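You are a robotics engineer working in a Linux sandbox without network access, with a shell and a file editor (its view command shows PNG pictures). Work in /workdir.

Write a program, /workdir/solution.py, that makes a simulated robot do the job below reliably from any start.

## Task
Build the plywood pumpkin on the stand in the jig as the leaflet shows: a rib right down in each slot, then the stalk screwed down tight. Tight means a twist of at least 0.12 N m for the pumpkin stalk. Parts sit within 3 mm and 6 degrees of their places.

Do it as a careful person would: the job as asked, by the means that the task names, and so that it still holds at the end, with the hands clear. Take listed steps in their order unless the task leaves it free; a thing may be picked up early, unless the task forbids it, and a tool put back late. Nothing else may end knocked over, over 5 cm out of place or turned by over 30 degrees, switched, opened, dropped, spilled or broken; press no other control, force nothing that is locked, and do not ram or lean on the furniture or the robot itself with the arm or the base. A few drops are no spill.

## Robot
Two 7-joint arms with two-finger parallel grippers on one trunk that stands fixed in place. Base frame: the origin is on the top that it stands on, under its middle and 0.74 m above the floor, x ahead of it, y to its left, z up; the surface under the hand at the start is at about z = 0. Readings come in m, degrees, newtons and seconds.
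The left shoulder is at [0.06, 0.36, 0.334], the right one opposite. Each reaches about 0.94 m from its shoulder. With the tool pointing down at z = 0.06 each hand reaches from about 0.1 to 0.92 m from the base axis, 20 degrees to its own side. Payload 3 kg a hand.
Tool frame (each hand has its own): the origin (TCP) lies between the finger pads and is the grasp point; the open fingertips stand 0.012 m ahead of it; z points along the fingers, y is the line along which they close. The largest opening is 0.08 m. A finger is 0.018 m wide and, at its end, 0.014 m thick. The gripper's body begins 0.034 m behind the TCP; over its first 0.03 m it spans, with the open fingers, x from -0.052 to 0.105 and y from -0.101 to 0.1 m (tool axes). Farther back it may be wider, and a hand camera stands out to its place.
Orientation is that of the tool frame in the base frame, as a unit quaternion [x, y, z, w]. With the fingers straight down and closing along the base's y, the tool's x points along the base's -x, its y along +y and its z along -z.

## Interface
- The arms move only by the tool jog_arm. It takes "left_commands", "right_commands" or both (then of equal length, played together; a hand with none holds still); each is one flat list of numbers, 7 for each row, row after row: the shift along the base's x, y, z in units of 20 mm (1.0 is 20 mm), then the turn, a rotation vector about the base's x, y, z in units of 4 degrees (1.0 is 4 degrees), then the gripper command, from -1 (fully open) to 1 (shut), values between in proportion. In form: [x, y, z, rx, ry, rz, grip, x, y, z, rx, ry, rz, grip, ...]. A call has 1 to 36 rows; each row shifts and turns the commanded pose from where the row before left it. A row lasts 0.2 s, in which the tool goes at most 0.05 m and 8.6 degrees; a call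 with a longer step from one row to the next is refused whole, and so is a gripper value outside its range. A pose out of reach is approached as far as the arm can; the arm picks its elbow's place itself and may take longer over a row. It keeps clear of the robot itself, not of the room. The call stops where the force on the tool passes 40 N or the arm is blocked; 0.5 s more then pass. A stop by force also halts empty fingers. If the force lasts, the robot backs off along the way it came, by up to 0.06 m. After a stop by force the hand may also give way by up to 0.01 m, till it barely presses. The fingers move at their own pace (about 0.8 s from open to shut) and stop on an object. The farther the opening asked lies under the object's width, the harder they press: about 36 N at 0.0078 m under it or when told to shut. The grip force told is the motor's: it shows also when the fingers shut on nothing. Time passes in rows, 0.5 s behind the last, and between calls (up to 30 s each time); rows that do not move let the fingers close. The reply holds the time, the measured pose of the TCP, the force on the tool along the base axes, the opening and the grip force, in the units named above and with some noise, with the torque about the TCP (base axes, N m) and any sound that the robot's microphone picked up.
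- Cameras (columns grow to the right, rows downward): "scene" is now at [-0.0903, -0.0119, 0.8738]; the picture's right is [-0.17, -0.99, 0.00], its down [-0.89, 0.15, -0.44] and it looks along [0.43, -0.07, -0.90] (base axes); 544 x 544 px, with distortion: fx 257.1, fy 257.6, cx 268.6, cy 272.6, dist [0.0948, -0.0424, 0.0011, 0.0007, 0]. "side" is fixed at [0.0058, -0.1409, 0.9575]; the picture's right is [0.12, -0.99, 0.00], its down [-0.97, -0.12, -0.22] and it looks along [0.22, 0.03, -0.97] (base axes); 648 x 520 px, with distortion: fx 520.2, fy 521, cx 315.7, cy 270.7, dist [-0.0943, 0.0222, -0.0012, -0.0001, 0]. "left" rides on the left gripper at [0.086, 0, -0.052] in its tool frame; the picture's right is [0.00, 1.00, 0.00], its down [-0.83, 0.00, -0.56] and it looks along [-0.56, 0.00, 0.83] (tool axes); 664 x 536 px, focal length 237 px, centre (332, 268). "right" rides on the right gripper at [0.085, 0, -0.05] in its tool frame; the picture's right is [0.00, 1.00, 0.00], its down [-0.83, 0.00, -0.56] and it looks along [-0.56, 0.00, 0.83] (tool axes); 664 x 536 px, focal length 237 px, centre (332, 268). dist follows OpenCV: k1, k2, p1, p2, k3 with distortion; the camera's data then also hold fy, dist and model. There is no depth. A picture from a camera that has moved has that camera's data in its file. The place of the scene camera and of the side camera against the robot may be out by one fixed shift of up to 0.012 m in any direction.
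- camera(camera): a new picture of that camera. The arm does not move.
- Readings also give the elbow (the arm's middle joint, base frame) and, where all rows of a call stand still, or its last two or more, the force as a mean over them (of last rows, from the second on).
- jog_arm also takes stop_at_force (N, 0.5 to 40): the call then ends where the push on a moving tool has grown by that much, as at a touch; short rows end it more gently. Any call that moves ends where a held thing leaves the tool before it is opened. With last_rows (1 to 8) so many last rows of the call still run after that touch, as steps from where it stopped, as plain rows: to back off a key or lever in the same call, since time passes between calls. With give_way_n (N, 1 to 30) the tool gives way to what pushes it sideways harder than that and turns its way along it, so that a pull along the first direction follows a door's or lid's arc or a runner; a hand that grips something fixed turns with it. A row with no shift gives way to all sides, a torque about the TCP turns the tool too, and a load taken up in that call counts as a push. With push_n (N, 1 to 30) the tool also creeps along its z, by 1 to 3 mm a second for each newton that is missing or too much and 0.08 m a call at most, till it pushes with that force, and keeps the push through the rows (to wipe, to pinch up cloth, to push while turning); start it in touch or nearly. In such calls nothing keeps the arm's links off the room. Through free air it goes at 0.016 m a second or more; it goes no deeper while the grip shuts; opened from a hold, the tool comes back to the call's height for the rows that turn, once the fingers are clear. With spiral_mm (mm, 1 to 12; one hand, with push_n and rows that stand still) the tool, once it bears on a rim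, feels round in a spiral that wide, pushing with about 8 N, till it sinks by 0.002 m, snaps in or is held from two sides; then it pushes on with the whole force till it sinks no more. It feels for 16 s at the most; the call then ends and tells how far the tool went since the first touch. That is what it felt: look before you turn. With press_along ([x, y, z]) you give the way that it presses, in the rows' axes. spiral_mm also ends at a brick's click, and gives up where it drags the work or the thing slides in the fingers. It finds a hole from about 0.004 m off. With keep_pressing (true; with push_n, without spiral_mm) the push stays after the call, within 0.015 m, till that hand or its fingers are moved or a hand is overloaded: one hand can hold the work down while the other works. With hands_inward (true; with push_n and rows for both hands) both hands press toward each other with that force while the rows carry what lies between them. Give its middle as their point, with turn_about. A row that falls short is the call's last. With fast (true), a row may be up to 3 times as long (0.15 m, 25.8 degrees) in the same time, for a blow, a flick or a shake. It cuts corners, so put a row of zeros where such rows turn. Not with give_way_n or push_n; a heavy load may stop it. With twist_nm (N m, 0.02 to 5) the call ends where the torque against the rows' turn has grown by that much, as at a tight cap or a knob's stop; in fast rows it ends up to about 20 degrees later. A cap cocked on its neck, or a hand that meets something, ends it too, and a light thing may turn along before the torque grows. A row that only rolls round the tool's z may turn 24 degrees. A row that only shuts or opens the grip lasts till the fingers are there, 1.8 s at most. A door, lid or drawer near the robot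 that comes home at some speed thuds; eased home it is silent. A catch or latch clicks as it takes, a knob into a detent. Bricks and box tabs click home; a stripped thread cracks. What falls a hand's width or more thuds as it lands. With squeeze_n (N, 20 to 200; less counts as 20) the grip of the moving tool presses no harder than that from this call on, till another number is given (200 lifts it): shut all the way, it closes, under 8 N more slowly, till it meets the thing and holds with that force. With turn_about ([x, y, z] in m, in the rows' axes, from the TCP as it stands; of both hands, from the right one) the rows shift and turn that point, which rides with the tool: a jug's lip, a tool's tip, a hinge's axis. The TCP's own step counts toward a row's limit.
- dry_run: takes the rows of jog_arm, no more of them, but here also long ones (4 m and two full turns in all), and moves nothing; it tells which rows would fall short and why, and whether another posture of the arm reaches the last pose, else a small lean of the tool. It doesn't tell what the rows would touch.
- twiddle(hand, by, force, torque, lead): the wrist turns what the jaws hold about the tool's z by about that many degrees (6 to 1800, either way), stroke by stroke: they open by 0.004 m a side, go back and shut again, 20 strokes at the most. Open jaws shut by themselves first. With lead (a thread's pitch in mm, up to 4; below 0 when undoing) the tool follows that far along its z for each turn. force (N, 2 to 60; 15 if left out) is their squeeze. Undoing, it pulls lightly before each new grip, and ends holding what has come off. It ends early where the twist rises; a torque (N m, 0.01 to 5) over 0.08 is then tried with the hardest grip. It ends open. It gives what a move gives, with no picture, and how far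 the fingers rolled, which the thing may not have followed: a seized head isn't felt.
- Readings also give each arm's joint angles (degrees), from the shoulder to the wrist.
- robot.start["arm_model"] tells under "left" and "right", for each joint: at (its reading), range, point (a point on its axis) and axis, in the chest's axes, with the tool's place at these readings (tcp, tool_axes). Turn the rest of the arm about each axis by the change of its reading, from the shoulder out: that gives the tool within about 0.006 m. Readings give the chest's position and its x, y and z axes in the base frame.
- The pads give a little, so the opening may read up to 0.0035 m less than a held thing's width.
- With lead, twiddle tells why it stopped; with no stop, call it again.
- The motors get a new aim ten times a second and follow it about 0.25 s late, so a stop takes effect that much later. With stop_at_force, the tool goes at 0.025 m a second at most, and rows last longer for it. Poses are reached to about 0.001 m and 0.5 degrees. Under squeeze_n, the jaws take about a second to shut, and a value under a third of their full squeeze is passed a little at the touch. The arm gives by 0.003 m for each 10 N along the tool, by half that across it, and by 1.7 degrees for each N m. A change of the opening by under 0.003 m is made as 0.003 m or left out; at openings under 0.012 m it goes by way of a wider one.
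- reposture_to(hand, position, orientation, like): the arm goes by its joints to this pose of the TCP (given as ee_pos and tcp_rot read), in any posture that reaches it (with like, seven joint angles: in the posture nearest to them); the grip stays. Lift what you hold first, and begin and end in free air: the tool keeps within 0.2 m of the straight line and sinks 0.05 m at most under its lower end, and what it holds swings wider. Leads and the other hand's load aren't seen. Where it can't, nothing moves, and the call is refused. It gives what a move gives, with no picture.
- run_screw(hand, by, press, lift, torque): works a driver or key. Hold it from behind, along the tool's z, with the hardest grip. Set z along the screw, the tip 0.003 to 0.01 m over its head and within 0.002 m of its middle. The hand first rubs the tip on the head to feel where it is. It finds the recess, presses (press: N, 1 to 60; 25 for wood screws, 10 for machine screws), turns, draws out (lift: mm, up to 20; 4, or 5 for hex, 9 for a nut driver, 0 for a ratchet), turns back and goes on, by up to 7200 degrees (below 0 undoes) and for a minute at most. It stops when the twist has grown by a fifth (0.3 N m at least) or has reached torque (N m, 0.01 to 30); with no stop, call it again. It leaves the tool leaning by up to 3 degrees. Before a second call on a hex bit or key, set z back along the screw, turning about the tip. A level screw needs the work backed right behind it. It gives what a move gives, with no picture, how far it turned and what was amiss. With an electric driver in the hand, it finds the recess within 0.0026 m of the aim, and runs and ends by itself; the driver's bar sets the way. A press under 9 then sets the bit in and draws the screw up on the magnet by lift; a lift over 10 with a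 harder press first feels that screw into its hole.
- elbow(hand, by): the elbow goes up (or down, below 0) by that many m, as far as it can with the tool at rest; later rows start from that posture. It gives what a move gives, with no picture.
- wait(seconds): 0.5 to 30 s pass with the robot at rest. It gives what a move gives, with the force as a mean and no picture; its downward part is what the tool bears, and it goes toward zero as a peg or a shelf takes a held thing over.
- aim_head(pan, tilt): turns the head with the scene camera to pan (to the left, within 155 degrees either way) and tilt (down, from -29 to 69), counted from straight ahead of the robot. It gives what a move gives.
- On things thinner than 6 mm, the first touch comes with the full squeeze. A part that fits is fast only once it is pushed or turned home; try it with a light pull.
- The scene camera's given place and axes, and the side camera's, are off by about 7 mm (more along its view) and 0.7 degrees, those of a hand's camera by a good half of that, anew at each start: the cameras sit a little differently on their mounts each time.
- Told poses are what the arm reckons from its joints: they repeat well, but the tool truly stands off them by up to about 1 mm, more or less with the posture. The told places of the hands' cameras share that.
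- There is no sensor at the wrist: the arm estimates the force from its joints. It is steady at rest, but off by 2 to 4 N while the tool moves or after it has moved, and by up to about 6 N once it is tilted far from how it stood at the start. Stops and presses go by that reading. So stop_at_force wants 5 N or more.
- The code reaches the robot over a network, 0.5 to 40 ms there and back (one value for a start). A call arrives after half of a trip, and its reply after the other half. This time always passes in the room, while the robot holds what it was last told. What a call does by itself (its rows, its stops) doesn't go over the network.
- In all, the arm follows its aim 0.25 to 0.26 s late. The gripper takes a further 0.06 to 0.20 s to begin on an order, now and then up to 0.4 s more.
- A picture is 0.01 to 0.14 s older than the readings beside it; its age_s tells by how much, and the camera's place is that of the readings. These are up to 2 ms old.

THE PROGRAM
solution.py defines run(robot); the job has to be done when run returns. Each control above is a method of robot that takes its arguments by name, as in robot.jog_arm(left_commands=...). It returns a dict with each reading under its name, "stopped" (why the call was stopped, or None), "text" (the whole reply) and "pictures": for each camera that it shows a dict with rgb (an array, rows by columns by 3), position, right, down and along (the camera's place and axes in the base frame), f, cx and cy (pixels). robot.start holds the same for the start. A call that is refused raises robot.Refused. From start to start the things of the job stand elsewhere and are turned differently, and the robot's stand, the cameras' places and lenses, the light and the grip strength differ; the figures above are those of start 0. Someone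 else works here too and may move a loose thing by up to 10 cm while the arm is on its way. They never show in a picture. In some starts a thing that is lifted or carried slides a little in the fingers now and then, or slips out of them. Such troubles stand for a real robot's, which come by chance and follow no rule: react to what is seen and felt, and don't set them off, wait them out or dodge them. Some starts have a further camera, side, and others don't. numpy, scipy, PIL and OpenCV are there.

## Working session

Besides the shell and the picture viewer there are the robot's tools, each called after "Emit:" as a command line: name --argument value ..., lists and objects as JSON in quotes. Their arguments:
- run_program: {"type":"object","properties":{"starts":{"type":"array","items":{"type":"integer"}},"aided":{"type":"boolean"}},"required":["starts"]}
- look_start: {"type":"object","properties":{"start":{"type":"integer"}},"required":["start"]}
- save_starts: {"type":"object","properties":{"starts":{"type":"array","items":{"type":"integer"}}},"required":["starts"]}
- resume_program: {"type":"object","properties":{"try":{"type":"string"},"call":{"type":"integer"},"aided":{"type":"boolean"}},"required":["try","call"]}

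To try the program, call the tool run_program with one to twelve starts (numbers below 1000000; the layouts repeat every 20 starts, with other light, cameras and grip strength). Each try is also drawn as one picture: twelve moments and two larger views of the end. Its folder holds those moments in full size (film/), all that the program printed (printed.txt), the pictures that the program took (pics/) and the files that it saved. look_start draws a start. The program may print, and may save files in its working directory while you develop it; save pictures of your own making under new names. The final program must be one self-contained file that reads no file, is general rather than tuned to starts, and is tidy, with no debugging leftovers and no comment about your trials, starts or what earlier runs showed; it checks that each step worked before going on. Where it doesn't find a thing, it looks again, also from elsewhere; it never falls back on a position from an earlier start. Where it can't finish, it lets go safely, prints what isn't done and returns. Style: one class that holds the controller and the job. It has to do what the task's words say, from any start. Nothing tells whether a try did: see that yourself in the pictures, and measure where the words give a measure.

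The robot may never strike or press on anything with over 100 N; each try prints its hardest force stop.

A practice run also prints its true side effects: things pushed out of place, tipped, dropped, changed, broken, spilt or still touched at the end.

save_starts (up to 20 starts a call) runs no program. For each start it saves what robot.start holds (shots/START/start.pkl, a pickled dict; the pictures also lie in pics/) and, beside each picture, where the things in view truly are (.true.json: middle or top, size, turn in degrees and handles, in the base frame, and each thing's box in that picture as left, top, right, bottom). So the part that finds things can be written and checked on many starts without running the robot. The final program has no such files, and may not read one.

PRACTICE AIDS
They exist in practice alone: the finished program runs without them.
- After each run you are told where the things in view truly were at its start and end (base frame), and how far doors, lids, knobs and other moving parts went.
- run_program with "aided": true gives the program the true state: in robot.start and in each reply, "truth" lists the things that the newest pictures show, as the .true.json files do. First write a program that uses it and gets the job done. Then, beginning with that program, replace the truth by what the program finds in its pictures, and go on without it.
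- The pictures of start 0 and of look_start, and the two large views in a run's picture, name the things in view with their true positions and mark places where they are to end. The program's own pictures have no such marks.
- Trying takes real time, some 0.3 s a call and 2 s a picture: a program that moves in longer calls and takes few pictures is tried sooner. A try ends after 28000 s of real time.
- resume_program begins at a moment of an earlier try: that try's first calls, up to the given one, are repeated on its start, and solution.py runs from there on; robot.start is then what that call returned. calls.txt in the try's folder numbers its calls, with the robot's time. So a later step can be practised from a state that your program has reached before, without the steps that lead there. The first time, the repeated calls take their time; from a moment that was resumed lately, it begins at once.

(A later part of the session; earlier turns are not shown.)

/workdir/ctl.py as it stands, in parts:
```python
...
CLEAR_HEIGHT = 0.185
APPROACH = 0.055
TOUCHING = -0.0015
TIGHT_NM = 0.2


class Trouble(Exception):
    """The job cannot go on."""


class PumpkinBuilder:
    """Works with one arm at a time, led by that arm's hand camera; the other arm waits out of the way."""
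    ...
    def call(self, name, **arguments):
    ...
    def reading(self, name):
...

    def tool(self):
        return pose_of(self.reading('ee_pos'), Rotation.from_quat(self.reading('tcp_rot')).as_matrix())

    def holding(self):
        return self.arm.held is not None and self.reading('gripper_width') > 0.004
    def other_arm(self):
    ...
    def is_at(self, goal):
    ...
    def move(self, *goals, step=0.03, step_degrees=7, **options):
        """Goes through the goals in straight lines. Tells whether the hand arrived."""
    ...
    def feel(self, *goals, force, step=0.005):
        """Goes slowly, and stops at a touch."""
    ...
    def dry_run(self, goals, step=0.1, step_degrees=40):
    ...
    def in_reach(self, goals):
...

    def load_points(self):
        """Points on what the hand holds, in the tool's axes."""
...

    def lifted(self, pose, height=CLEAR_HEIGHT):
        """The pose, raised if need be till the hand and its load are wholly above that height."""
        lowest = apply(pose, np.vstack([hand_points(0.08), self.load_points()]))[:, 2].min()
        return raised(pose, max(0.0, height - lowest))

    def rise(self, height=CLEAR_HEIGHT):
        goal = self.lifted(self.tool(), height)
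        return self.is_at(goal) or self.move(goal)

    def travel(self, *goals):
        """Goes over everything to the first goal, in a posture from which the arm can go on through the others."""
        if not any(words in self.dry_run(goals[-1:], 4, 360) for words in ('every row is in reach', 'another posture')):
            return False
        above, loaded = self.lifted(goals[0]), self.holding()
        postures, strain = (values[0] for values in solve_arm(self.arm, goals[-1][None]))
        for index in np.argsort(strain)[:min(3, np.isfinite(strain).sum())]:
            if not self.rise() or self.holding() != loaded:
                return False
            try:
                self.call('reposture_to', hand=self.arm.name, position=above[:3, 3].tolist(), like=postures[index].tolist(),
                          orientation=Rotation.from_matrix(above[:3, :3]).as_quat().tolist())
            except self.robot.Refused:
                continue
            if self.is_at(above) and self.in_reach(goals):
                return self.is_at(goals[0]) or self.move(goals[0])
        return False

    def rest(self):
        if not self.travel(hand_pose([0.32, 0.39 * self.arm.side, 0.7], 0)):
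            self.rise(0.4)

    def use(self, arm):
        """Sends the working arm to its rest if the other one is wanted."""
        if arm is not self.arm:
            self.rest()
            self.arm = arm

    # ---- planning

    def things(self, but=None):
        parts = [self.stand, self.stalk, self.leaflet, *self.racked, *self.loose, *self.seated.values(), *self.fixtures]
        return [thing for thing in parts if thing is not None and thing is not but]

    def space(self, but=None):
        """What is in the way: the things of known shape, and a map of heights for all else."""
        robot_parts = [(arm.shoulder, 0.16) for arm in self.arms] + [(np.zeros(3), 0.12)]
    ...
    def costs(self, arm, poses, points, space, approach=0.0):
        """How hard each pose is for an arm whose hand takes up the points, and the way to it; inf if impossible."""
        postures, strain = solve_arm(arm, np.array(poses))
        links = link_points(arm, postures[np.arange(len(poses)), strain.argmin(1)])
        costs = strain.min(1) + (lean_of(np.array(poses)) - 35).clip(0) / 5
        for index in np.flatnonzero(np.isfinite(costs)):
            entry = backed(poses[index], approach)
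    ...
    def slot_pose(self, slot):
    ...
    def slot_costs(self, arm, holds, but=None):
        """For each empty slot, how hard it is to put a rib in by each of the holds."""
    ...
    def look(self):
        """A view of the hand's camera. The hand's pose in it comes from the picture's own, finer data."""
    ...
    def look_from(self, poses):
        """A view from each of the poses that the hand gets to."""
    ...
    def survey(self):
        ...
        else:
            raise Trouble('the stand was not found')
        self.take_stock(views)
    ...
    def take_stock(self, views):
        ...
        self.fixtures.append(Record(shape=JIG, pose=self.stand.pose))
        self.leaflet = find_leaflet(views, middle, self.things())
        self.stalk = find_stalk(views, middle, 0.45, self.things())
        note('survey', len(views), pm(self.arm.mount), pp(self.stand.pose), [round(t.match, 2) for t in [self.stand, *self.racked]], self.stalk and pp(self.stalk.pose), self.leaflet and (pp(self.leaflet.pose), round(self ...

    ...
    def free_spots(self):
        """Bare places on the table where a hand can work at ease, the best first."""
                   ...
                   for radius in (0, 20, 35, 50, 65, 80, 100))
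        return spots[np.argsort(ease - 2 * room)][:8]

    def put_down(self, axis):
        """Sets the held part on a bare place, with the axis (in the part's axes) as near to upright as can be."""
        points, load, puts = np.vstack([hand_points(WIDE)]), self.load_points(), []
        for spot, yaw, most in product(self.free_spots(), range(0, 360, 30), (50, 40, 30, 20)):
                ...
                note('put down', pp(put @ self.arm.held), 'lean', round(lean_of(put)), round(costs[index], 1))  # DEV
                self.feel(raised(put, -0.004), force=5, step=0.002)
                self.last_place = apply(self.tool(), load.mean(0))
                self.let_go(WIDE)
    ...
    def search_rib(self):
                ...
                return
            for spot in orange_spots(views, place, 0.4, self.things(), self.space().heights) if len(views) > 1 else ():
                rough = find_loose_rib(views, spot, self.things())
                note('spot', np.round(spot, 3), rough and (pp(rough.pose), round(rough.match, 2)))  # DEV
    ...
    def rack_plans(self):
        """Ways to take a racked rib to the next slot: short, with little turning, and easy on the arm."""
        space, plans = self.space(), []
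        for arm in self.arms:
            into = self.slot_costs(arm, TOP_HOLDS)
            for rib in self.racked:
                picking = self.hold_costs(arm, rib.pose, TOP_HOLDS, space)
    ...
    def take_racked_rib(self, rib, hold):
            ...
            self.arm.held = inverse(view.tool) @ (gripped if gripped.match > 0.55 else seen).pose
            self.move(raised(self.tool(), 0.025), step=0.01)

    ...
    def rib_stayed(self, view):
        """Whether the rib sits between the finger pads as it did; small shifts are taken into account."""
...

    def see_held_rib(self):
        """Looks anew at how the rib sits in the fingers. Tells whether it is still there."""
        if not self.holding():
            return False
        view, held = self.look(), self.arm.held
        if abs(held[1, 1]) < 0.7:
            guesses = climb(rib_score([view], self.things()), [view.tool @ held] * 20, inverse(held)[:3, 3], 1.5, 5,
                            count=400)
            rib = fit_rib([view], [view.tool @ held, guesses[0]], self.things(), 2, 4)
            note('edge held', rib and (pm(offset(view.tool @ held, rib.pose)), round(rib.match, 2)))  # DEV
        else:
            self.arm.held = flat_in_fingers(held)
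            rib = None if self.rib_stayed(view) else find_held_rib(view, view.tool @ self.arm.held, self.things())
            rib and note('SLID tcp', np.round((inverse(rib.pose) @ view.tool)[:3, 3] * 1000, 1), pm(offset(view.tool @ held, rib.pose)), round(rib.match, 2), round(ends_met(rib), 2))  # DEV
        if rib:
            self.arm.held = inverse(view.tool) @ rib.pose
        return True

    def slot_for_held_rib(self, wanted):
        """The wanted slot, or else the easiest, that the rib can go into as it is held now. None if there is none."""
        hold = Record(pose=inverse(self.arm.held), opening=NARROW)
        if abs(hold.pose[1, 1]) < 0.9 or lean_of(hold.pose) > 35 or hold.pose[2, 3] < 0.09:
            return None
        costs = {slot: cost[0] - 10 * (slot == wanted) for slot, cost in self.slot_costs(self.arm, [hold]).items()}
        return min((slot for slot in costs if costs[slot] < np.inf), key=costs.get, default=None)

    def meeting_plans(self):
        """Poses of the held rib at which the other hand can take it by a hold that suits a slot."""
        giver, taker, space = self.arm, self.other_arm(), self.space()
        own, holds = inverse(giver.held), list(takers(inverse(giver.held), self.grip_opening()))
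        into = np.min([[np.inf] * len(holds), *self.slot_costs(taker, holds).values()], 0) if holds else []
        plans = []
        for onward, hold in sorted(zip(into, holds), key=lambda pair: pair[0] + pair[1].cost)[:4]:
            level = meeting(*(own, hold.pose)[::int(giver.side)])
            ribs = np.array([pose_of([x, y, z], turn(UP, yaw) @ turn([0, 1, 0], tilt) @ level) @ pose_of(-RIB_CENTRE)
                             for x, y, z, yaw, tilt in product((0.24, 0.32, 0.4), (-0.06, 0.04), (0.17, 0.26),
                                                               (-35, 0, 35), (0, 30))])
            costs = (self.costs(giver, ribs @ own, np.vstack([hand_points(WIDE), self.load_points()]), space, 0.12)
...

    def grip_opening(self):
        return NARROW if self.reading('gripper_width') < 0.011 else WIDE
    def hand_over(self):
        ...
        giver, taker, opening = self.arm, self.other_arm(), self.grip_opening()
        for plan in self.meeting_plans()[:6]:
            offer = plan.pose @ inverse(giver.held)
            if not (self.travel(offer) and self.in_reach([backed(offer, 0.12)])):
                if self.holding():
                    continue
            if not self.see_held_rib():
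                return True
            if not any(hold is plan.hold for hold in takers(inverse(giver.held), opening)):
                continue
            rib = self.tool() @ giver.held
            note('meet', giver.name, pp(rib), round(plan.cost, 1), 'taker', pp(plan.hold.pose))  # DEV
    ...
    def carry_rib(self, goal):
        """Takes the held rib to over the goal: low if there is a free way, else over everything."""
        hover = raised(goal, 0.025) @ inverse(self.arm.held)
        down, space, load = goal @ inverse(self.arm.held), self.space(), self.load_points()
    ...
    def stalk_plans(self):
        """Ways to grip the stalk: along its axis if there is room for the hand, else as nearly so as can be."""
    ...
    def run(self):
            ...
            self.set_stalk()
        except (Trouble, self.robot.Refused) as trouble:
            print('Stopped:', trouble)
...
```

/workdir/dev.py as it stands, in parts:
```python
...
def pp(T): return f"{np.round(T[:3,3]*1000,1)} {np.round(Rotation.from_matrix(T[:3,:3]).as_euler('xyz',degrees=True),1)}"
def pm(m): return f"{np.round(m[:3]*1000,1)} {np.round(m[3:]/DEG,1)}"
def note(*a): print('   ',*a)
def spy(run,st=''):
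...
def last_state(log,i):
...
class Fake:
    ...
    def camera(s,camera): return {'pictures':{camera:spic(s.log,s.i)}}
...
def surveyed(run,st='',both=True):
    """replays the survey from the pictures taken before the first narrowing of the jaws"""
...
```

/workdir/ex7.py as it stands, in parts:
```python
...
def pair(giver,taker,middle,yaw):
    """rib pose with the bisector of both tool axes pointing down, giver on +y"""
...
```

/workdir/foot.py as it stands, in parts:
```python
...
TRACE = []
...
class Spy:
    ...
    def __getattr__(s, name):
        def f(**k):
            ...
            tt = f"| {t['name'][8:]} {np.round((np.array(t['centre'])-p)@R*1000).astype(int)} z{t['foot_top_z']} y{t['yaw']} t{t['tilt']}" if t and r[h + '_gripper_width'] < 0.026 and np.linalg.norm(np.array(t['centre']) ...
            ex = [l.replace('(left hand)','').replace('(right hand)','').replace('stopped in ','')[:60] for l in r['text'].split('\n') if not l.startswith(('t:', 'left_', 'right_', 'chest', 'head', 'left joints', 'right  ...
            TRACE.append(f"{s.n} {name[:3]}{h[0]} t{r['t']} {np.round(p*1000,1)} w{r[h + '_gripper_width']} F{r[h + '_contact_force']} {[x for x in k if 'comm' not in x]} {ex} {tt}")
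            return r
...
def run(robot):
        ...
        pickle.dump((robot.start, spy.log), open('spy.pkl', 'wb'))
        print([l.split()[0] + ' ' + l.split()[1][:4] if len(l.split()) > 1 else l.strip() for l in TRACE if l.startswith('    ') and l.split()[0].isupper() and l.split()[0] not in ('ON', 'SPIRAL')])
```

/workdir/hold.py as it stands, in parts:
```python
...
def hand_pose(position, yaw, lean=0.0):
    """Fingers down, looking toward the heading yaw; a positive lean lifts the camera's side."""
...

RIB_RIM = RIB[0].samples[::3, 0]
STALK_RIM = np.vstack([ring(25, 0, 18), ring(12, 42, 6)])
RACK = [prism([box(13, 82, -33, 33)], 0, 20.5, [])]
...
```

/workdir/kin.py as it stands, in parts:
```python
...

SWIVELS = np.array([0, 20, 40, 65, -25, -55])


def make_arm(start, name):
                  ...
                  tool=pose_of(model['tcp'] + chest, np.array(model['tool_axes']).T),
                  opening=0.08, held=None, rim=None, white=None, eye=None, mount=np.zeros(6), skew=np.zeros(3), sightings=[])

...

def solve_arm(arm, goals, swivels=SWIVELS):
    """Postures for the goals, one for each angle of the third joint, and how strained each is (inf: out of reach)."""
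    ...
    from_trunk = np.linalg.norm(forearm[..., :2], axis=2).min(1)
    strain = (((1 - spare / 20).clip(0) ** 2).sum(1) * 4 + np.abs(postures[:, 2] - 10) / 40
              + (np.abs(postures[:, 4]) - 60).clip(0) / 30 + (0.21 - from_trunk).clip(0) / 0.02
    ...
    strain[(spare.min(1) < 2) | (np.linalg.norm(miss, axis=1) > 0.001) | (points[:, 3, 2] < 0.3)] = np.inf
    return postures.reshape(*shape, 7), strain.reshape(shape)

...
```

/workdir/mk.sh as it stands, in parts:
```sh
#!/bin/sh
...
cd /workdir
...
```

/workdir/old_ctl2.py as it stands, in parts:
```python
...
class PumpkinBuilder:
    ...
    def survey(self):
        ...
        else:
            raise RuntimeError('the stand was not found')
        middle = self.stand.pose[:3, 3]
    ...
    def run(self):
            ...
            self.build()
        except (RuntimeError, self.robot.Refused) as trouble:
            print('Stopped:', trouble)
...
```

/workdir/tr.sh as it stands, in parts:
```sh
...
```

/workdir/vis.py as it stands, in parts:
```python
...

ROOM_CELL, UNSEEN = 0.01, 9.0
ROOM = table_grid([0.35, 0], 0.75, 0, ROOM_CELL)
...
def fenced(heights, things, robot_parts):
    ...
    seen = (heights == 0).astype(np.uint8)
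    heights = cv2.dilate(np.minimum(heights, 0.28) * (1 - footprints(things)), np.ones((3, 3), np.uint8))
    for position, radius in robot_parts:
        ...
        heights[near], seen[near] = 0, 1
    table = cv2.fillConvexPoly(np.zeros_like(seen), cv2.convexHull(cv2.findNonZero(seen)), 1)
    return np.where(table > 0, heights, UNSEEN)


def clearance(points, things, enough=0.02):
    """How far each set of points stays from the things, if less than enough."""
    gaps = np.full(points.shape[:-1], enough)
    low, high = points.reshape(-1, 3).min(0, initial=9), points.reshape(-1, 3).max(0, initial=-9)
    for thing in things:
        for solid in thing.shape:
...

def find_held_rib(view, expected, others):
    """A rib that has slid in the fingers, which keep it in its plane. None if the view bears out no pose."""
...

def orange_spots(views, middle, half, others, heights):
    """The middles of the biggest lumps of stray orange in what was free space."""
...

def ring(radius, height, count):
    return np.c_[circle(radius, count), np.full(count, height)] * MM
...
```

```bash
cd /workdir && python - <<'E'
def rep(s,a,b,n=1):
    assert s.count(a)>=1,a
    assert n!=1 or s.count(a)==1,(a,s.count(a))
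    return s.replace(a,b)
def between(s,a,b,new):
    i=s.index(a); j=s.index(b,i); return s[:i]+new+s[j:]

# ---- kin
s=open('kin.py').read()
s=rep(s,"SWIVELS = np.array([0, 20, 40, 65, -25, -55])\n","SWIVELS = np.array([0, 20, 40, 65, -25, -55])\nREST = np.array([0.0, -15, 0, 65, 0, 130, 0])\n")
s=rep(s,"""                  opening=0.08, held=None, rim=None, white=None, eye=None, mount=np.zeros(6), skew=np.zeros(3), sightings=[])""",
"""                  elbow_room=abs(points[0, 1]) + 0.13, opening=0.08, held=None, rim=None,
                  white=None, eye=None, mount=np.zeros(6), skew=np.zeros(3), sightings=[])""")
s=rep(s,"def solve_arm(",'''def elbow_gap(arm, postures):
    """For each posture, how much farther the elbow might stand out to the side."""
    points, axes, _ = arm_frames(arm, postures.reshape(-1, 7))
    gaps = arm.elbow_room - arm.side * points[:, 3, 1] - 0.05 * np.abs(axes[:, 3, 1]) - 0.06
    return gaps.reshape(postures.shape[:-1])


def solve_arm(''')
s=between(s,"    strain = (((1 - spare","    return postures.reshape",'''    from_wall = elbow_gap(arm, postures)
    strain = (((1 - spare / 20).clip(0) ** 2).sum(1) * 4 + np.abs(postures[:, 2] - 10) / 40
              + (np.abs(postures[:, 4]) - 60).clip(0) / 30 + (0.21 - from_trunk).clip(0) / 0.02
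              + (0.02 - from_wall).clip(0) / 0.01)
    strain[(spare.min(1) < 2) | (np.linalg.norm(miss, axis=1) > 0.001) | (points[:, 3, 2] < 0.3)] = np.inf
    strain[from_wall < 0] = np.inf
''')
open('kin.py','w').write(s)

# ---- vis
s=open('vis.py').read()
s=between(s,"def find_held_rib(","def orange_spots(","")
s=rep(s,"def ring(radius",'''def find_held_rib(view, tool, expected, others):
    """A rib that has slid in its plane between another hand's fingers, from a view of its face."""
    pivot = apply(inverse(expected), tool[:3, 3]) * [1, 0, 1]
    starts = [expected @ pose_of(pivot, turn([0, 1, 0], angle)) @ pose_of(-point)
              for point in inner_points(RIB[0], 5 * MM, -3.5 * MM) for angle in range(0, 360, 6)]
    poses = climb(rib_score([view], others), starts, RIB_CENTRE, [3, 0, 3], [0, 4, 0], count=400, keep=24)
    return fit_rib([view], poses, others, [4, 1, 4], [1, 4, 1])


def ring(radius''')
s=rep(s,"""    table = cv2.fillConvexPoly(np.zeros_like(seen), cv2.convexHull(cv2.findNonZero(seen)), 1)
    return np.where(table > 0, heights, UNSEEN)
""","""    table = cv2.fillConvexPoly(np.zeros_like(seen), cv2.convexHull(cv2.findNonZero(seen)), 1)
    return np.where(cv2.erode(table, np.ones((3, 3), np.uint8)) > 0, heights, UNSEEN)


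def table_width(heights, side):
    \"\"\"How far the bare table was seen to go to the left (1) or right (-1), ahead of the robot.\"\"\"
    ahead = (ROOM[:, 0, 0] > 0.15) & (ROOM[:, 0, 0] < 0.5)
    return np.median((side * ROOM[..., 1] * (heights == 0)).max(1)[ahead])
""")
s=rep(s,"heights = cv2.dilate(np.minimum(heights, 0.28) *","heights = cv2.dilate(np.minimum(heights, TALLEST) *")
s=rep(s,"ROOM_CELL, UNSEEN = 0.01, 9.0","ROOM_CELL, TALLEST, UNSEEN = 0.01, 0.28, 9.0")
open('vis.py','w').write(s)

# ---- hold
s=open('hold.py').read()
s=rep(s,"RIB_RIM = RIB[0].samples[::3, 0]\n",'''# In the axes of a hand that holds a rib: where the other hand sees its face, and the room it may take after a slide.
VIEWPOINTS = [inverse(hand_pose(0, 0)) @ hand_pose(-0.03 * UP, yaw, -46) @ pose_of([0.065, 0, -0.172])
              for yaw in (90, -90)]
SLID_RIM = block((-70, 70), (-4, 4), (0, 120), 12)
RIB_RIM = RIB[0].samples[::3, 0]
''')
open('hold.py','w').write(s)

# ---- ctl
s=open('ctl.py').read()
s=between(s,"class Trouble","class PumpkinBuilder","")
s=s.replace("raise Trouble(","raise RuntimeError(").replace("except (Trouble, ","except (RuntimeError, ")
s=rep(s,"APPROACH = 0.055\n","APPROACH = 0.055\nHOVER = 0.045\n")
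s=between(s,"    def tool(self):","    def holding",'''    def tool(self, arm=None):
        name = (arm or self.arm).name
        return pose_of(self.state[name + '_ee_pos'], Rotation.from_quat(self.state[name + '_tcp_rot']).as_matrix())

''')
s=between(s,"    def load_points(self):","    def lifted",'''    def load_points(self, arm=None):
        """Points on what the hand holds, in the tool's axes."""
        arm = arm or self.arm
        return apply(arm.held, arm.rim) if arm.held is not None else np.zeros((0, 3))

    def bulk(self, arm=None):
        """Points on the hand and on its load, in the tool's axes."""
        return np.vstack([hand_points(0.08), self.load_points(arm)])

''')
s=rep(s,"lowest = apply(pose, np.vstack([hand_points(0.08), self.load_points()]))[:, 2].min()","lowest = apply(pose, self.bulk())[:, 2].min()")
s=between(s,"    def rise(self","    def use(self",'''    def rise(self, height=CLEAR_HEIGHT):
        """Goes straight up, but stretches out on the way if the elbow would else swing back into a wall."""
        goal = self.lifted(self.tool(), height)
        if self.is_at(goal):
            return True
        swivel, outward = self.reading('joint angles')[2:3], (goal[:3, 3] - self.arm.shoulder) * [1, 1, 0]
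        goals = np.array([shifted(goal, outward * part / np.linalg.norm(outward)) for part in np.arange(0, 0.2, 0.03)])
        gaps = elbow_gap(self.arm, solve_arm(self.arm, goals, swivel)[0])
        return self.move(way(self.tool(), goal, 0.06, 90)[0], goals[gaps.clip(None, 0).argmax()])

    def swing_is_free(self, start, end):
        """Whether the arm, turning its joints evenly from one posture to the other, keeps clear of everything."""
        postures, space, other = np.linspace(start, end, 20), self.space(), self.other_arm()
        hands = apply_each(arm_frames(self.arm, postures)[2], self.bulk()[::2])
        beside = cKDTree(apply(self.tool(other), self.bulk(other))).query(hands, distance_upper_bound=0.03)[0]
        gaps = np.array([elbow_gap(self.arm, postures),
                         self.arm.elbow_room - (self.arm.side * hands[..., 1]).max(1),
                         (hands[..., 2] - np.minimum(height_at(space.heights, hands), TALLEST)).min(1) - 0.015,
                         clearance(hands, space.things) - 0.015,
                         beside.min(1) - 0.02])
        return (gaps.min(1) > gaps[:, [0, -1]].min(1).clip(None, 0) - 0.002).all()

    def swing(self, posture, pose):
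        """Goes by the joints to the pose, in that posture; by way of the rest if the straight way is not free."""
        now, rest = np.array(self.reading('joint angles')), arm_frames(self.arm, REST[None])[2][0]
        if self.swing_is_free(now, posture):
            legs = [(posture, pose)]
        elif self.swing_is_free(now, REST) and self.swing_is_free(REST, posture):
            legs = [(REST, rest), (posture, pose)]
            note('VIA')  # DEV
        else:
            note('NOSWING', now.round(), posture.round())  # DEV
            return False
        for like, goal in legs:
            try:
                stopped = self.call('reposture_to', hand=self.arm.name, like=like.tolist(), position=goal[:3, 3].tolist(),
                                    orientation=Rotation.from_matrix(goal[:3, :3]).as_quat().tolist())
            except self.robot.Refused:
                return False
            if stopped:
                self.arm.blocked = True
                return False
        return self.is_at(pose)

    def travel(self, *goals):
        """Goes over everything to the first goal, in a posture from which the arm can go on through the others."""
        if not any(words in self.dry_run(goals[-1:], 4, 360) for words in ('every row is in reach', 'another posture')):
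            return False
        above, loaded, self.arm.blocked = self.lifted(goals[0]), self.holding(), False
        postures, strain = solve_arm(self.arm, np.array([above, *goals]))
        strain = strain.max(0)
        for index in np.argsort(strain)[:min(3, np.isfinite(strain).sum())]:
            if self.arm.blocked or not self.rise() or self.holding() != loaded:
                break
            if self.swing(postures[0, index], above) and self.in_reach(goals):
                return self.is_at(goals[0]) or self.move(goals[0])
        return False

    def rest(self):
        pose = arm_frames(self.arm, REST[None])[2][0]
        return self.is_at(pose) or any(self.rise(height) and self.swing(REST, pose) for height in (CLEAR_HEIGHT, 0.35))

''')
s=rep(s,'''        postures, strain = solve_arm(arm, np.array(poses))
        links =''','''        postures, strain = solve_arm(arm, np.array(poses))
        if elbow_gap(arm, REST) < 0.15:
            strain[elbow_gap(arm, solve_arm(arm, np.array([self.lifted(pose) for pose in poses]))[0]) < 0] = np.inf
        links =''')
s=rep(s,'''        self.leaflet = find_leaflet''','''        for arm in self.arms:
            arm.elbow_room = max(arm.elbow_room, table_width(self.heights, arm.side) - 0.05)
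        self.leaflet = find_leaflet''')
s=rep(s,"self.leaflet and (pp(self.leaflet.pose), round(self.leaflet.match, 2)))","self.leaflet and (pp(self.leaflet.pose), round(self.leaflet.match, 2)), [round(a.elbow_room, 2) for a in self.arms])")
s=rep(s,"return spots[np.argsort(ease - 2 * room)][:8]","return spots[np.argsort(ease - 2 * room + np.abs(spots[:, 0] - 0.25) / 0.08)][:8]")
s=rep(s,"points, load, puts = np.vstack([hand_points(WIDE)]), self.load_points(), []","points, load, puts = hand_points(WIDE), self.load_points(), []")
s=rep(s,"""                self.feel(raised(put, -0.004), force=5, step=0.002)
""","""                self.feel(raised(put, -apply(put, points)[:, 2].min()), force=5, step=0.002)
""")
s=rep(s,"""            for spot in orange_spots(views, place, 0.4, self.things(), self.space().heights) if len(views) > 1 else ():
""","""            printed = footprints([self.leaflet] if self.leaflet else [])
            heights = np.maximum(self.space().heights, self.heights * printed)
            for spot in orange_spots(views, place, 0.4, self.things(), heights) if len(views) > 1 else ():
""")
s=rep(s,"self.move(raised(self.tool(), 0.025), step=0.01)","self.move(raised(self.tool(), HOVER), step=0.012)")
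s=between(s,"    def see_held_rib(self):","    def slot_for_held_rib",'''    def see_held_rib(self):
        """Looks anew at how the rib sits in the fingers. Tells whether it is there, in a known way."""
        if not self.holding():
            return False
        view, held = self.look(), self.arm.held
        if abs(held[1, 1]) > 0.7:
            self.arm.held = flat_in_fingers(held)
            return self.rib_stayed(view) or self.show_rib()
        guesses = climb(rib_score([view], self.things()), [view.tool @ held] * 20, inverse(held)[:3, 3], 1.5, 5, count=400)
        rib = fit_rib([view], [view.tool @ held, guesses[0]], self.things(), 2, 4)
        note('edge held', rib and (pm(offset(view.tool @ held, rib.pose)), round(rib.match, 2)))  # DEV
        if rib:
            self.arm.held = inverse(view.tool) @ rib.pose
        return rib is not None

    def show_rib(self):
        """Holds a rib that has slid up to the other hand's camera. Tells whether that found how it sits."""
        holder, before = self.arm, self.arm.held
        holder.rim = apply(inverse(before), SLID_RIM)
        for plan in self.meeting_plans([(0, Record(pose=inverse(before) @ pose)) for pose in VIEWPOINTS])[:4]:
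            if not (self.holding() and self.travel(plan.pose @ inverse(before))):
                continue
            own, self.arm = self.look(), self.other_arm()
            views = self.look_from([plan.pose @ plan.hold.pose])
            self.use(holder)
            others = [*self.things(), own.hand]
            rib = views and self.holding() and find_held_rib(views[0], own.tool, own.tool @ before, others)
            note('SHOWN', rib and (np.round((inverse(rib.pose) @ own.tool)[:3, 3] * 1000, 1), pm(offset(own.tool @ before, rib.pose)), round(rib.match, 2)))  # DEV
            if rib:
                rib = make_thing(RIB, own.tool @ flat_in_fingers(inverse(own.tool) @ rib.pose), [1.5, 1, 1.5], [1, 0.5, 1])
                fit([own], [rib], self.things(), reaches=(8, 5, 3, 2))
                note('own view', pm(offset(rib.expected, rib.pose)), round(rib.match, 2), round(ends_met(rib), 2))  # DEV
                holder.held, holder.rim = inverse(own.tool) @ (rib.pose if rib.match > 0.7 else rib.expected), RIB_RIM
                return True
        return False

''')
s=between(s,"    def meeting_plans(self):","    def grip_opening",'''    def meeting_plans(self, holds):
        """Poses of the held rib at which the other hand can get to one of the holds, given with their costs."""
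        giver, taker, space, own, plans = self.arm, self.other_arm(), self.space(), inverse(self.arm.held), []
        for onward, hold in sorted(holds, key=lambda pair: pair[0])[:4]:
            level = meeting(*(own, hold.pose)[::int(giver.side)])
            ribs = np.array([pose_of([x, y, z], turn(UP, yaw) @ turn([0, 1, 0], tilt) @ level) @ pose_of(-RIB_CENTRE)
                             for x, y, z, yaw, tilt in product((0.24, 0.32, 0.4), (-0.06, 0.04, 0.14), (0.17, 0.26),
                                                               (-35, 0, 35), (0, 30))])
            costs = (self.costs(giver, ribs @ own, np.vstack([hand_points(WIDE), self.load_points()]), space, 0.12)
                     + self.costs(taker, ribs @ hold.pose, hand_points(NARROW), space, 0.12))
            plans += [Record(cost=cost + onward + 30 * apply(rib, RIB_CENTRE)[2], pose=rib, hold=hold)
                      for cost, rib in zip(costs, ribs) if cost + onward < np.inf]
        return sorted(plans, key=lambda plan: plan.cost)

''')
s=rep(s,"""        for plan in self.meeting_plans()[:6]:
            offer = plan.pose @ inverse(giver.held)
            if not (self.travel(offer) and self.in_reach([backed(offer, 0.12)])):
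                if self.holding():
                    continue
            if not self.see_held_rib():
                return True
            if not any(hold is plan.hold for hold in takers(inverse(giver.held), opening)):
                continue
""","""        holds = list(takers(inverse(giver.held), opening))
        into = np.min([[np.inf] * len(holds), *self.slot_costs(taker, holds).values()], 0) if holds else []
        for plan in self.meeting_plans([(cost + hold.cost, hold) for cost, hold in zip(into, holds)])[:6]:
            offer = plan.pose @ inverse(giver.held)
            if not (self.travel(offer) and self.in_reach([backed(offer, 0.12)])) and self.holding():
                continue
            if not (self.see_held_rib() and self.is_at(offer)):
                return True
            if not any(hold is plan.hold for hold in takers(inverse(giver.held), opening)):
                continue
""")
s=rep(s,"hover = raised(goal, 0.025) @ inverse(self.arm.held)","hover = raised(goal, HOVER) @ inverse(self.arm.held)")
open('ctl.py','w').write(s)
s=open('kin.py').read()
s=rep(s,"opening=0.08, held=None, rim=None,","blocked=False, opening=0.08, held=None, rim=None,")
open('kin.py','w').write(s)
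s=open('foot.py').read()
s=rep(s,"""if not l.startswith(('t:', 'left_',""","""if not l.startswith(('hardest', 'stops so', 't:', 'left_',""")
s=rep(s,"""            TRACE.append(f"{s.n} {name[:3]}""","""            s.elbow = min(s.elbow, r['right_elbow'][1])
            TRACE.append(f"{s.n} {name[:3]}""")
s=rep(s,"s.n = 0","s.n = 0; s.elbow = 0")
s=rep(s,"        print([l.split()[0]","        print(spy.elbow, [l.split()[0]")
open('foot.py','w').write(s)
E
cat > t26.py <<'E'
from dev import *
b,L=surveyed('013','start4')
g=cKDTree(hand_points(NARROW))
for P in VIEWPOINTS: print(pp(P), g.query(apply(P,hand_points(0.08)))[0].min(), np.round(apply(inverse(P@b.arms[0].eye),[0,0,.03]),3))
for arm in b.arms: print(pp(arm_frames(arm,REST[None])[2][0]),elbow_gap(arm,REST))
b.state=last_state(L,78); b.arm=b.arms[1]
while b.racked:
    t0=time.time(); P=sorted(b.rack_plans(),key=lambda p:p.cost); p=P[0]
    print(p.arm.name,round(p.cost,1),np.round(p.pose[:3,3],3),p.slot,pp(p.hold.pose),round(time.time()-t0,1))
    b.racked=[r for r in b.racked if r is not p.part]; b.seated[p.slot]=Record(shape=SLOTTED_RIB,pose=b.slot_pose(p.slot)); b.arm=p.arm
print(b.free_spots())
P=sorted(b.stalk_plans(),key=lambda p:p.cost)
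for p in P[:3]: print(p.arm.name,round(p.cost,1),pp(p.hold.pose))
b.seated={}
for b.arm in b.arms:
    b.arm.held=inverse(TOP_HOLDS[0].pose); b.arm.rim=apply(inverse(b.arm.held),SLID_RIM)
    t0=time.time(); P=b.meeting_plans([(0, Record(pose=inverse(b.arm.held) @ pose)) for pose in VIEWPOINTS])
    for p in P[:3]: print(b.arm.name,round(p.cost,1),pp(p.pose@inverse(b.arm.held)),pp(p.pose@p.hold.pose),len(P),round(time.time()-t0,1))
    b.arm.held=None
E
python t26.py
```

```text
    survey 10 [ 2.3 -4.3 -4.4] [-0.2 -0.1  0.1] [ 365. -135.    0.] [0.  0.  0.1] [0.93, 0.95, 0.94, 0.95, 0.95, 0.96, 0.96] [ 184.8 -216.7   -0.3] [-0.  -0.1 -9.5] ('[ 474.7 -176.7    1. ] [ 0.  -0.   0.4]', 0.93) [0.63, 0.49]
[   0.  -168.9  -42.7] [ -0. -46. -90.] 0.04677001918405651 [ 0.    -0.001  0.27 ]
[  0.  168.9 -42.7] [  0. -46.  90.] 0.04677001918405651 [ 0.    -0.001  0.27 ]
[387.1 360.2 763.4] [ 180.   -0. -180.] 0.15986922709177553
[ 386.9 -359.9  763.6] [ 180.    0. -180.] 0.019999724384029444
right 20.0 [0.43  0.001 0.   ] 30 [ 59.   0. 101.] [180.   0. 180.] 8.7
right 14.2 [ 0.365  0.001 -0.   ] 90 [ 59.   0. 101.] [180.   0. 180.] 7.2
right 20.8 [0.3   0.001 0.   ] 150 [ 59.   0. 101.] [180.   0. 180.] 5.5
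right 20.4 [ 0.43  -0.271 -0.   ] 330 [ 59.   0. 101.] [180.   0. 180.] 4.5
left 15.1 [ 0.365 -0.271 -0.   ] 270 [ 59.   0. 101.] [180.   0. 180.] 2.9
left 20.0 [ 0.3   -0.271  0.   ] 210 [ 59.   0. 101.] [180.   0. 180.] 1.2
[[ 0.16 -0.    0.  ]
 [ 0.19  0.15  0.  ]
 [ 0.16 -0.03  0.  ]
 [ 0.16  0.03  0.  ]
 [ 0.16  0.18  0.  ]
 [ 0.16  0.15  0.  ]
 [ 0.16  0.12  0.  ]
 [ 0.16 -0.06  0.  ]]
left 0.8 [ 0.  0. 28.] [180.   0. 180.]
left 0.8 [ 0.  0. 28.] [180.   0. -90.]
left 0.8 [ 0.  0. 28.] [180.   0. -60.]
left 5.6 [401.2  51.8 197.7] [-157.    0. -180.] [401.2 -87.  303. ] [180.  23. -90.] 154 1.7
left 5.6 [407.8 148.9 197.7] [-157.    0.  145.] [328.2  35.3 303. ] [-180.   23. -125.] 154 1.7
left 5.6 [398.8  51.8 197.7] [157.   0.  -0.] [398.8 -87.  303. ] [180.  23. -90.] 154 1.7
right 5.6 [312.2 131.1 197.7] [-157.    0.  -35.] [391.8 244.7 303. ] [180.  23.  55.] 177 2.0
right 5.6 [398.8 -71.8 197.7] [-157.    0.    0.] [398.8  67.  303. ] [180.  23.  90.] 177 2.0
right 5.6 [392.2  31.1 197.7] [-157.    0.  -35.] [471.8 144.7 303. ] [180.  23.  55.] 177 2.0
```

```bash
cd /workdir && ./mk.sh dev
```

```text
1870 solution.py
```

Emit:
run_program --starts '[4,19]' --aided true

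```text
start 4: the program ran to its end; ended at 524 s after 290 calls; force stops 0; side effects: none; picture: runs/014_start4/film.png
truly, at the start (base frame, m): pumpkin rib middle [0.3, 0.051, 0.067], turned 90.0 degrees; pumpkin rib middle [0.365, 0.051, 0.067], turned 90.0 degrees; pumpkin rib middle [0.43, 0.051, 0.067], turned 90.0 degrees; pumpkin rib middle [0.3, -0.321, 0.067], turned -90.0 degrees; pumpkin rib middle [0.365, -0.321, 0.067], turned -90.0 degrees; pumpkin rib middle [0.43, -0.321, 0.067], turned -90.0 degrees; pumpkin stalk middle [0.185, -0.217, 0.021], turned -120.0 degrees; pumpkin leaflet middle [0.571, -0.176, 0.133], turned -90.0 degrees; slotted oak stand middle [0.365, -0.135, 0.064], turned -90.0 degrees; bow-tie wedge middle [0.395, 0.2, 0.007], turned -20.0 degrees
truly, at the end (base frame, m): pumpkin rib middle [0.322, -0.109, 0.067], turned 149.0 degrees; pumpkin rib middle [0.366, -0.085, 0.067], turned 89.0 degrees; pumpkin rib middle [0.409, -0.111, 0.067], turned 29.0 degrees; pumpkin rib middle [0.321, -0.159, 0.067], turned -151.0 degrees; pumpkin rib middle [0.364, -0.185, 0.067], turned -91.0 degrees; pumpkin rib middle [0.408, -0.161, 0.067], turned -31.0 degrees; pumpkin stalk middle [0.365, -0.135, 0.139], turned -61.0 degrees
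Done: six ribs are down in their slots and the stalk is tight.
-0.375 ['NOSWING [', 'NOSWING [', 'LOST [', 'VIA', 'FOUND [', 'STALK SLID']

start 19: the program ran to its end; ended at 288 s after 264 calls; force stops 1, the hardest at 40 N; side effects: none; picture: runs/014_start19/film.png
truly, at the start (base frame, m): pumpkin rib middle [0.3, 0.001, 0.067], turned 90.0 degrees; pumpkin rib middle [0.365, 0.001, 0.067], turned 90.0 degrees; pumpkin rib middle [0.43, 0.001, 0.067], turned 90.0 degrees; pumpkin rib middle [0.3, -0.371, 0.067], turned -90.0 degrees; pumpkin rib middle [0.365, -0.371, 0.067], turned -90.0 degrees; pumpkin rib middle [0.43, -0.371, 0.067], turned -90.0 degrees; pumpkin stalk middle [0.136, -0.257, 0.021], turned 167.0 degrees; pumpkin leaflet middle [0.585, -0.246, 0.133], turned -82.0 degrees; bow-tie wedge middle [0.395, 0.15, 0.007], turned -20.0 degrees; slotted oak stand middle [0.365, -0.185, 0.064], turned -90.0 degrees; bow-tie wedge middle [0.325, 0.15, 0.007], turned -120.0 degrees; grooved frame rail middle [0.36, 0.22, 0.011], turned 0.0 degrees; grooved frame rail middle [0.36, 0.29, 0.011], turned 0.0 degrees
truly, at the end (base frame, m): pumpkin rib middle [0.32, -0.159, 0.067], turned 150.0 degrees; pumpkin rib middle [0.364, -0.134, 0.067], turned 90.0 degrees; pumpkin rib middle [0.407, -0.159, 0.067], turned 30.0 degrees; pumpkin rib middle [0.32, -0.21, 0.067], turned -150.0 degrees; pumpkin rib middle [0.364, -0.234, 0.067], turned -90.0 degrees; pumpkin rib middle [0.408, -0.21, 0.067], turned -30.0 degrees; pumpkin stalk middle [0.136, -0.257, 0.021], turned 167.0 degrees
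Stopped: the stalk cannot be gripped where it lies
Not done: 0 slots are without a rib; the stalk is not screwed down tight.
-0.4302 ['NOSWING [', 'NOSWING [']
```

```bash
cd /workdir; W=230 ./tr.sh '014_start4' | grep -vE "^[0-9]+ (held|stand|pre|grip|gap) |changed by as much" 
```

```text
32 NOSWING [ 60. 17. 1. 117. -0. 46. 106.] [ 58. 20. 0. 113. 0. 48. -182.]
32 NOSWING [ 60. 17. 1. 117. -0. 46. 106.] [ 40. 21. 20. 113. -9. 48. -175.]
45 survey 10 [ 2.1 -4.3 -4.4] [-0.2 -0. 0.1] [ 364.9 -135. 0. ] [0. 0. 0.1] [0.93, 0.95, 0.95, 0.96, 0.97, 0.95, 0.96] [ 184.8 -216.9 -0.2] [ -0. -0.1 -10.3] ('[ 474.6 -176.5 1. ] [-0. 0.1 0.5]', 0.92) [0.64, 0.49]
73 survey [-0.3 -3.1 8. ] [ 0.3 -0. -0.2] [ 365. -135.3 0. ] [ 0. 0. -0.2] 0.92
77 plan right 20.0 hold [ 59. 0. 101.] [180. 0. 180.] 0.024 lean 0 [47.0, 16.5, 1.6, 125.1, -0.7, 38.5, -40.7]
85 carry 1
92 check 30 [ 0.2 -0.2 -0.1] 0.85 60
97 plan right 14.2 hold [ 59. 0. 101.] [180. 0. 180.] 0.024 lean 0 [52.2, 11.0, 1.7, 133.6, -0.4, 35.5, -35.7]
105 carry 1
112 check 90 [ 0.2 -0.1 0.2] 0.85 60
117 plan right 20.8 hold [ 59. 0. 101.] [180. 0. 180.] 0.024 lean 0 [50.3, 6.4, 10.0, 140.4, -2.0, 33.3, -28.5]
125 carry 1
130 SPIRAL gap -0.6
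133 check 150 [ 0.3 -0.1 0.3] 0.82 62
139 plan right 20.4 hold [ 59. 0. 101.] [180. 0. 180.] 0.024 lean 0 [-15.0, -10.8, 21.4, 161.3, 8.2, 29.1, 88.6]
146 jogr t200.0 [ 430.1 -330.5 145.4] w0.0 F[0.0, -0.4, -1.7] [] ['row 4 : the held thing left the tool; the commanded pose is '] | rib [ 2 -3 76] z[0.006, 0.131] y-90.0 t8
146 LOST [ 0.43 -0.33 0.116]
152 VIA
165 check 330 [-0.3 0.1 1. ] 0.35 405
165 check 270 [-0.7 -0.2 1. ] 0.36 396
165 check 210 [-0.3 -0.3 1.5] 0.27 274
165 spot [ 0.43 -0.327 0.07 ] ('[ 430.1 -269.5 8.9] [ 1.6 8.1 -90.2]', 0.93)
178 FOUND [ 430. -269.6 9. ] [ 1.4 7.9 -90.1] [ 0.428 -0.337 0.071] 0.95 0.94
178 loose plans 100 [1.1 1.7 2.3 2.4]
182 plan right 1.1 hold [ 59. 0. 101.] [180. 0. 180.] 0.024 lean 8 [-18.5, -11.5, 21.0, 162.1, 25.0, 29.5, 70.4]
189 carry 1
196 check 330 [ 0.2 -0.1 0.1] 0.83 60
202 plan left 15.0 hold [ 59. 0. 101.] [180. 0. 180.] 0.024 lean 0 [52.1, 50.4, 20.8, 71.1, -18.3, 61.3, -15.3]
210 carry 1
217 check 270 [-0. 0.2 -0. ] 0.89 60
222 plan left 20.0 hold [ 59. 0. 101.] [180. 0. 180.] 0.024 lean 0 [56.0, 45.1, 19.8, 80.0, -16.6, 57.6, -10.5]
230 carry 1
235 SPIRAL gap -2.1
238 check 210 [ 0.1 -0.1 0.4] 0.86 59
251 check 30 [ 0.2 -0.1 0.2] 0.94 297
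251 check 90 [ 0.3 0.2 -0.1] 0.94 337
251 check 150 [ 0.5 -0. -0. ] 0.95 293
251 check 210 [ 0.6 0.1 -0. ] 0.94 333
251 check 270 [ 0.2 0.2 -0.2] 0.94 298
251 check 330 [ 0.6 -0.2 0. ] 0.94 340
252 dry no ow 1 (row 1: the arm would meet the other arm; short by 0.11 m and 34.0 degrees; no clear posture reaches the last pose from here)
253 dry no ow 1 (row 1: the arm would meet the other arm; short by 0.11 m and 34.0 degrees; no clear posture reaches the last pose from here)
258 dry no ; no clear posture reaches the last pose from here; it does with the tool turned by [-7.0, 13.0, 0.0] degrees about the base axes)
259 dry no ; no clear posture reaches the last pose from here; it does with the tool turned by [-7.0, 13.0, 0.0] degrees about the base axes)
259 stalk at [ 185.1 -216.4 0. ] [-0. 0. -7.] 0.87
263 plan left 0.8 hold [ 0. 0. 28.] [-180. 0. -165.] 0.044 lean 0 [28.8, 44.4, 50.2, 115.0, -49.1, 45.0, -10.1]
264 stalk near ('[ 185.1 -216.4 0.2] [ 0. 0. -8.6]', 0.89)
270 STALK SLID
276 foot [ 0.3 0. 149. ]
278 foot [ -0.6 0.4 137.3]
280 foot [ 0.4 0.2 131.4]
281 ON [ 0.3 -0. 124. ]
282 turned [ 0.9 -0.1 123.9]
283 turned [ 1.1 -0.6 123.7]
284 turned, seen [ 1.1 -0.5 123.7]
285 twil t443.4 [ 364.1 -134.8 162.5] w0.0354 F[-0.1, 0.4, -0.8] ['hand', 'by', 'force', 'torque', 'lead'] ['fingers rolled: 1010.0', 'strokes: 7'] 
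285 twiddle None [ 0.4 -1.5 122. ] [0.16, 0.01, 0.11]
286 twil t518.4 [ 365.6 -135. 158.5] w0.0354 F[-0.3, -0.7, -0.1] ['hand', 'by', 'force', 'torque', 'lead'] ['fingers rolled: 1006.0', 'strokes: 8', 'stopped: the twist at the wrist rose to the torque asked for'] 
286 twiddle the twist at the wrist rose to the torque asked for [ 2.4 -1.7 118. ] [-0.02, -0.17, -0.04]
289 end stalk ('[ 1.7 -1.1 118. ] [ 0.1 0.1 -8.3]', 0.8338206071287038)
```

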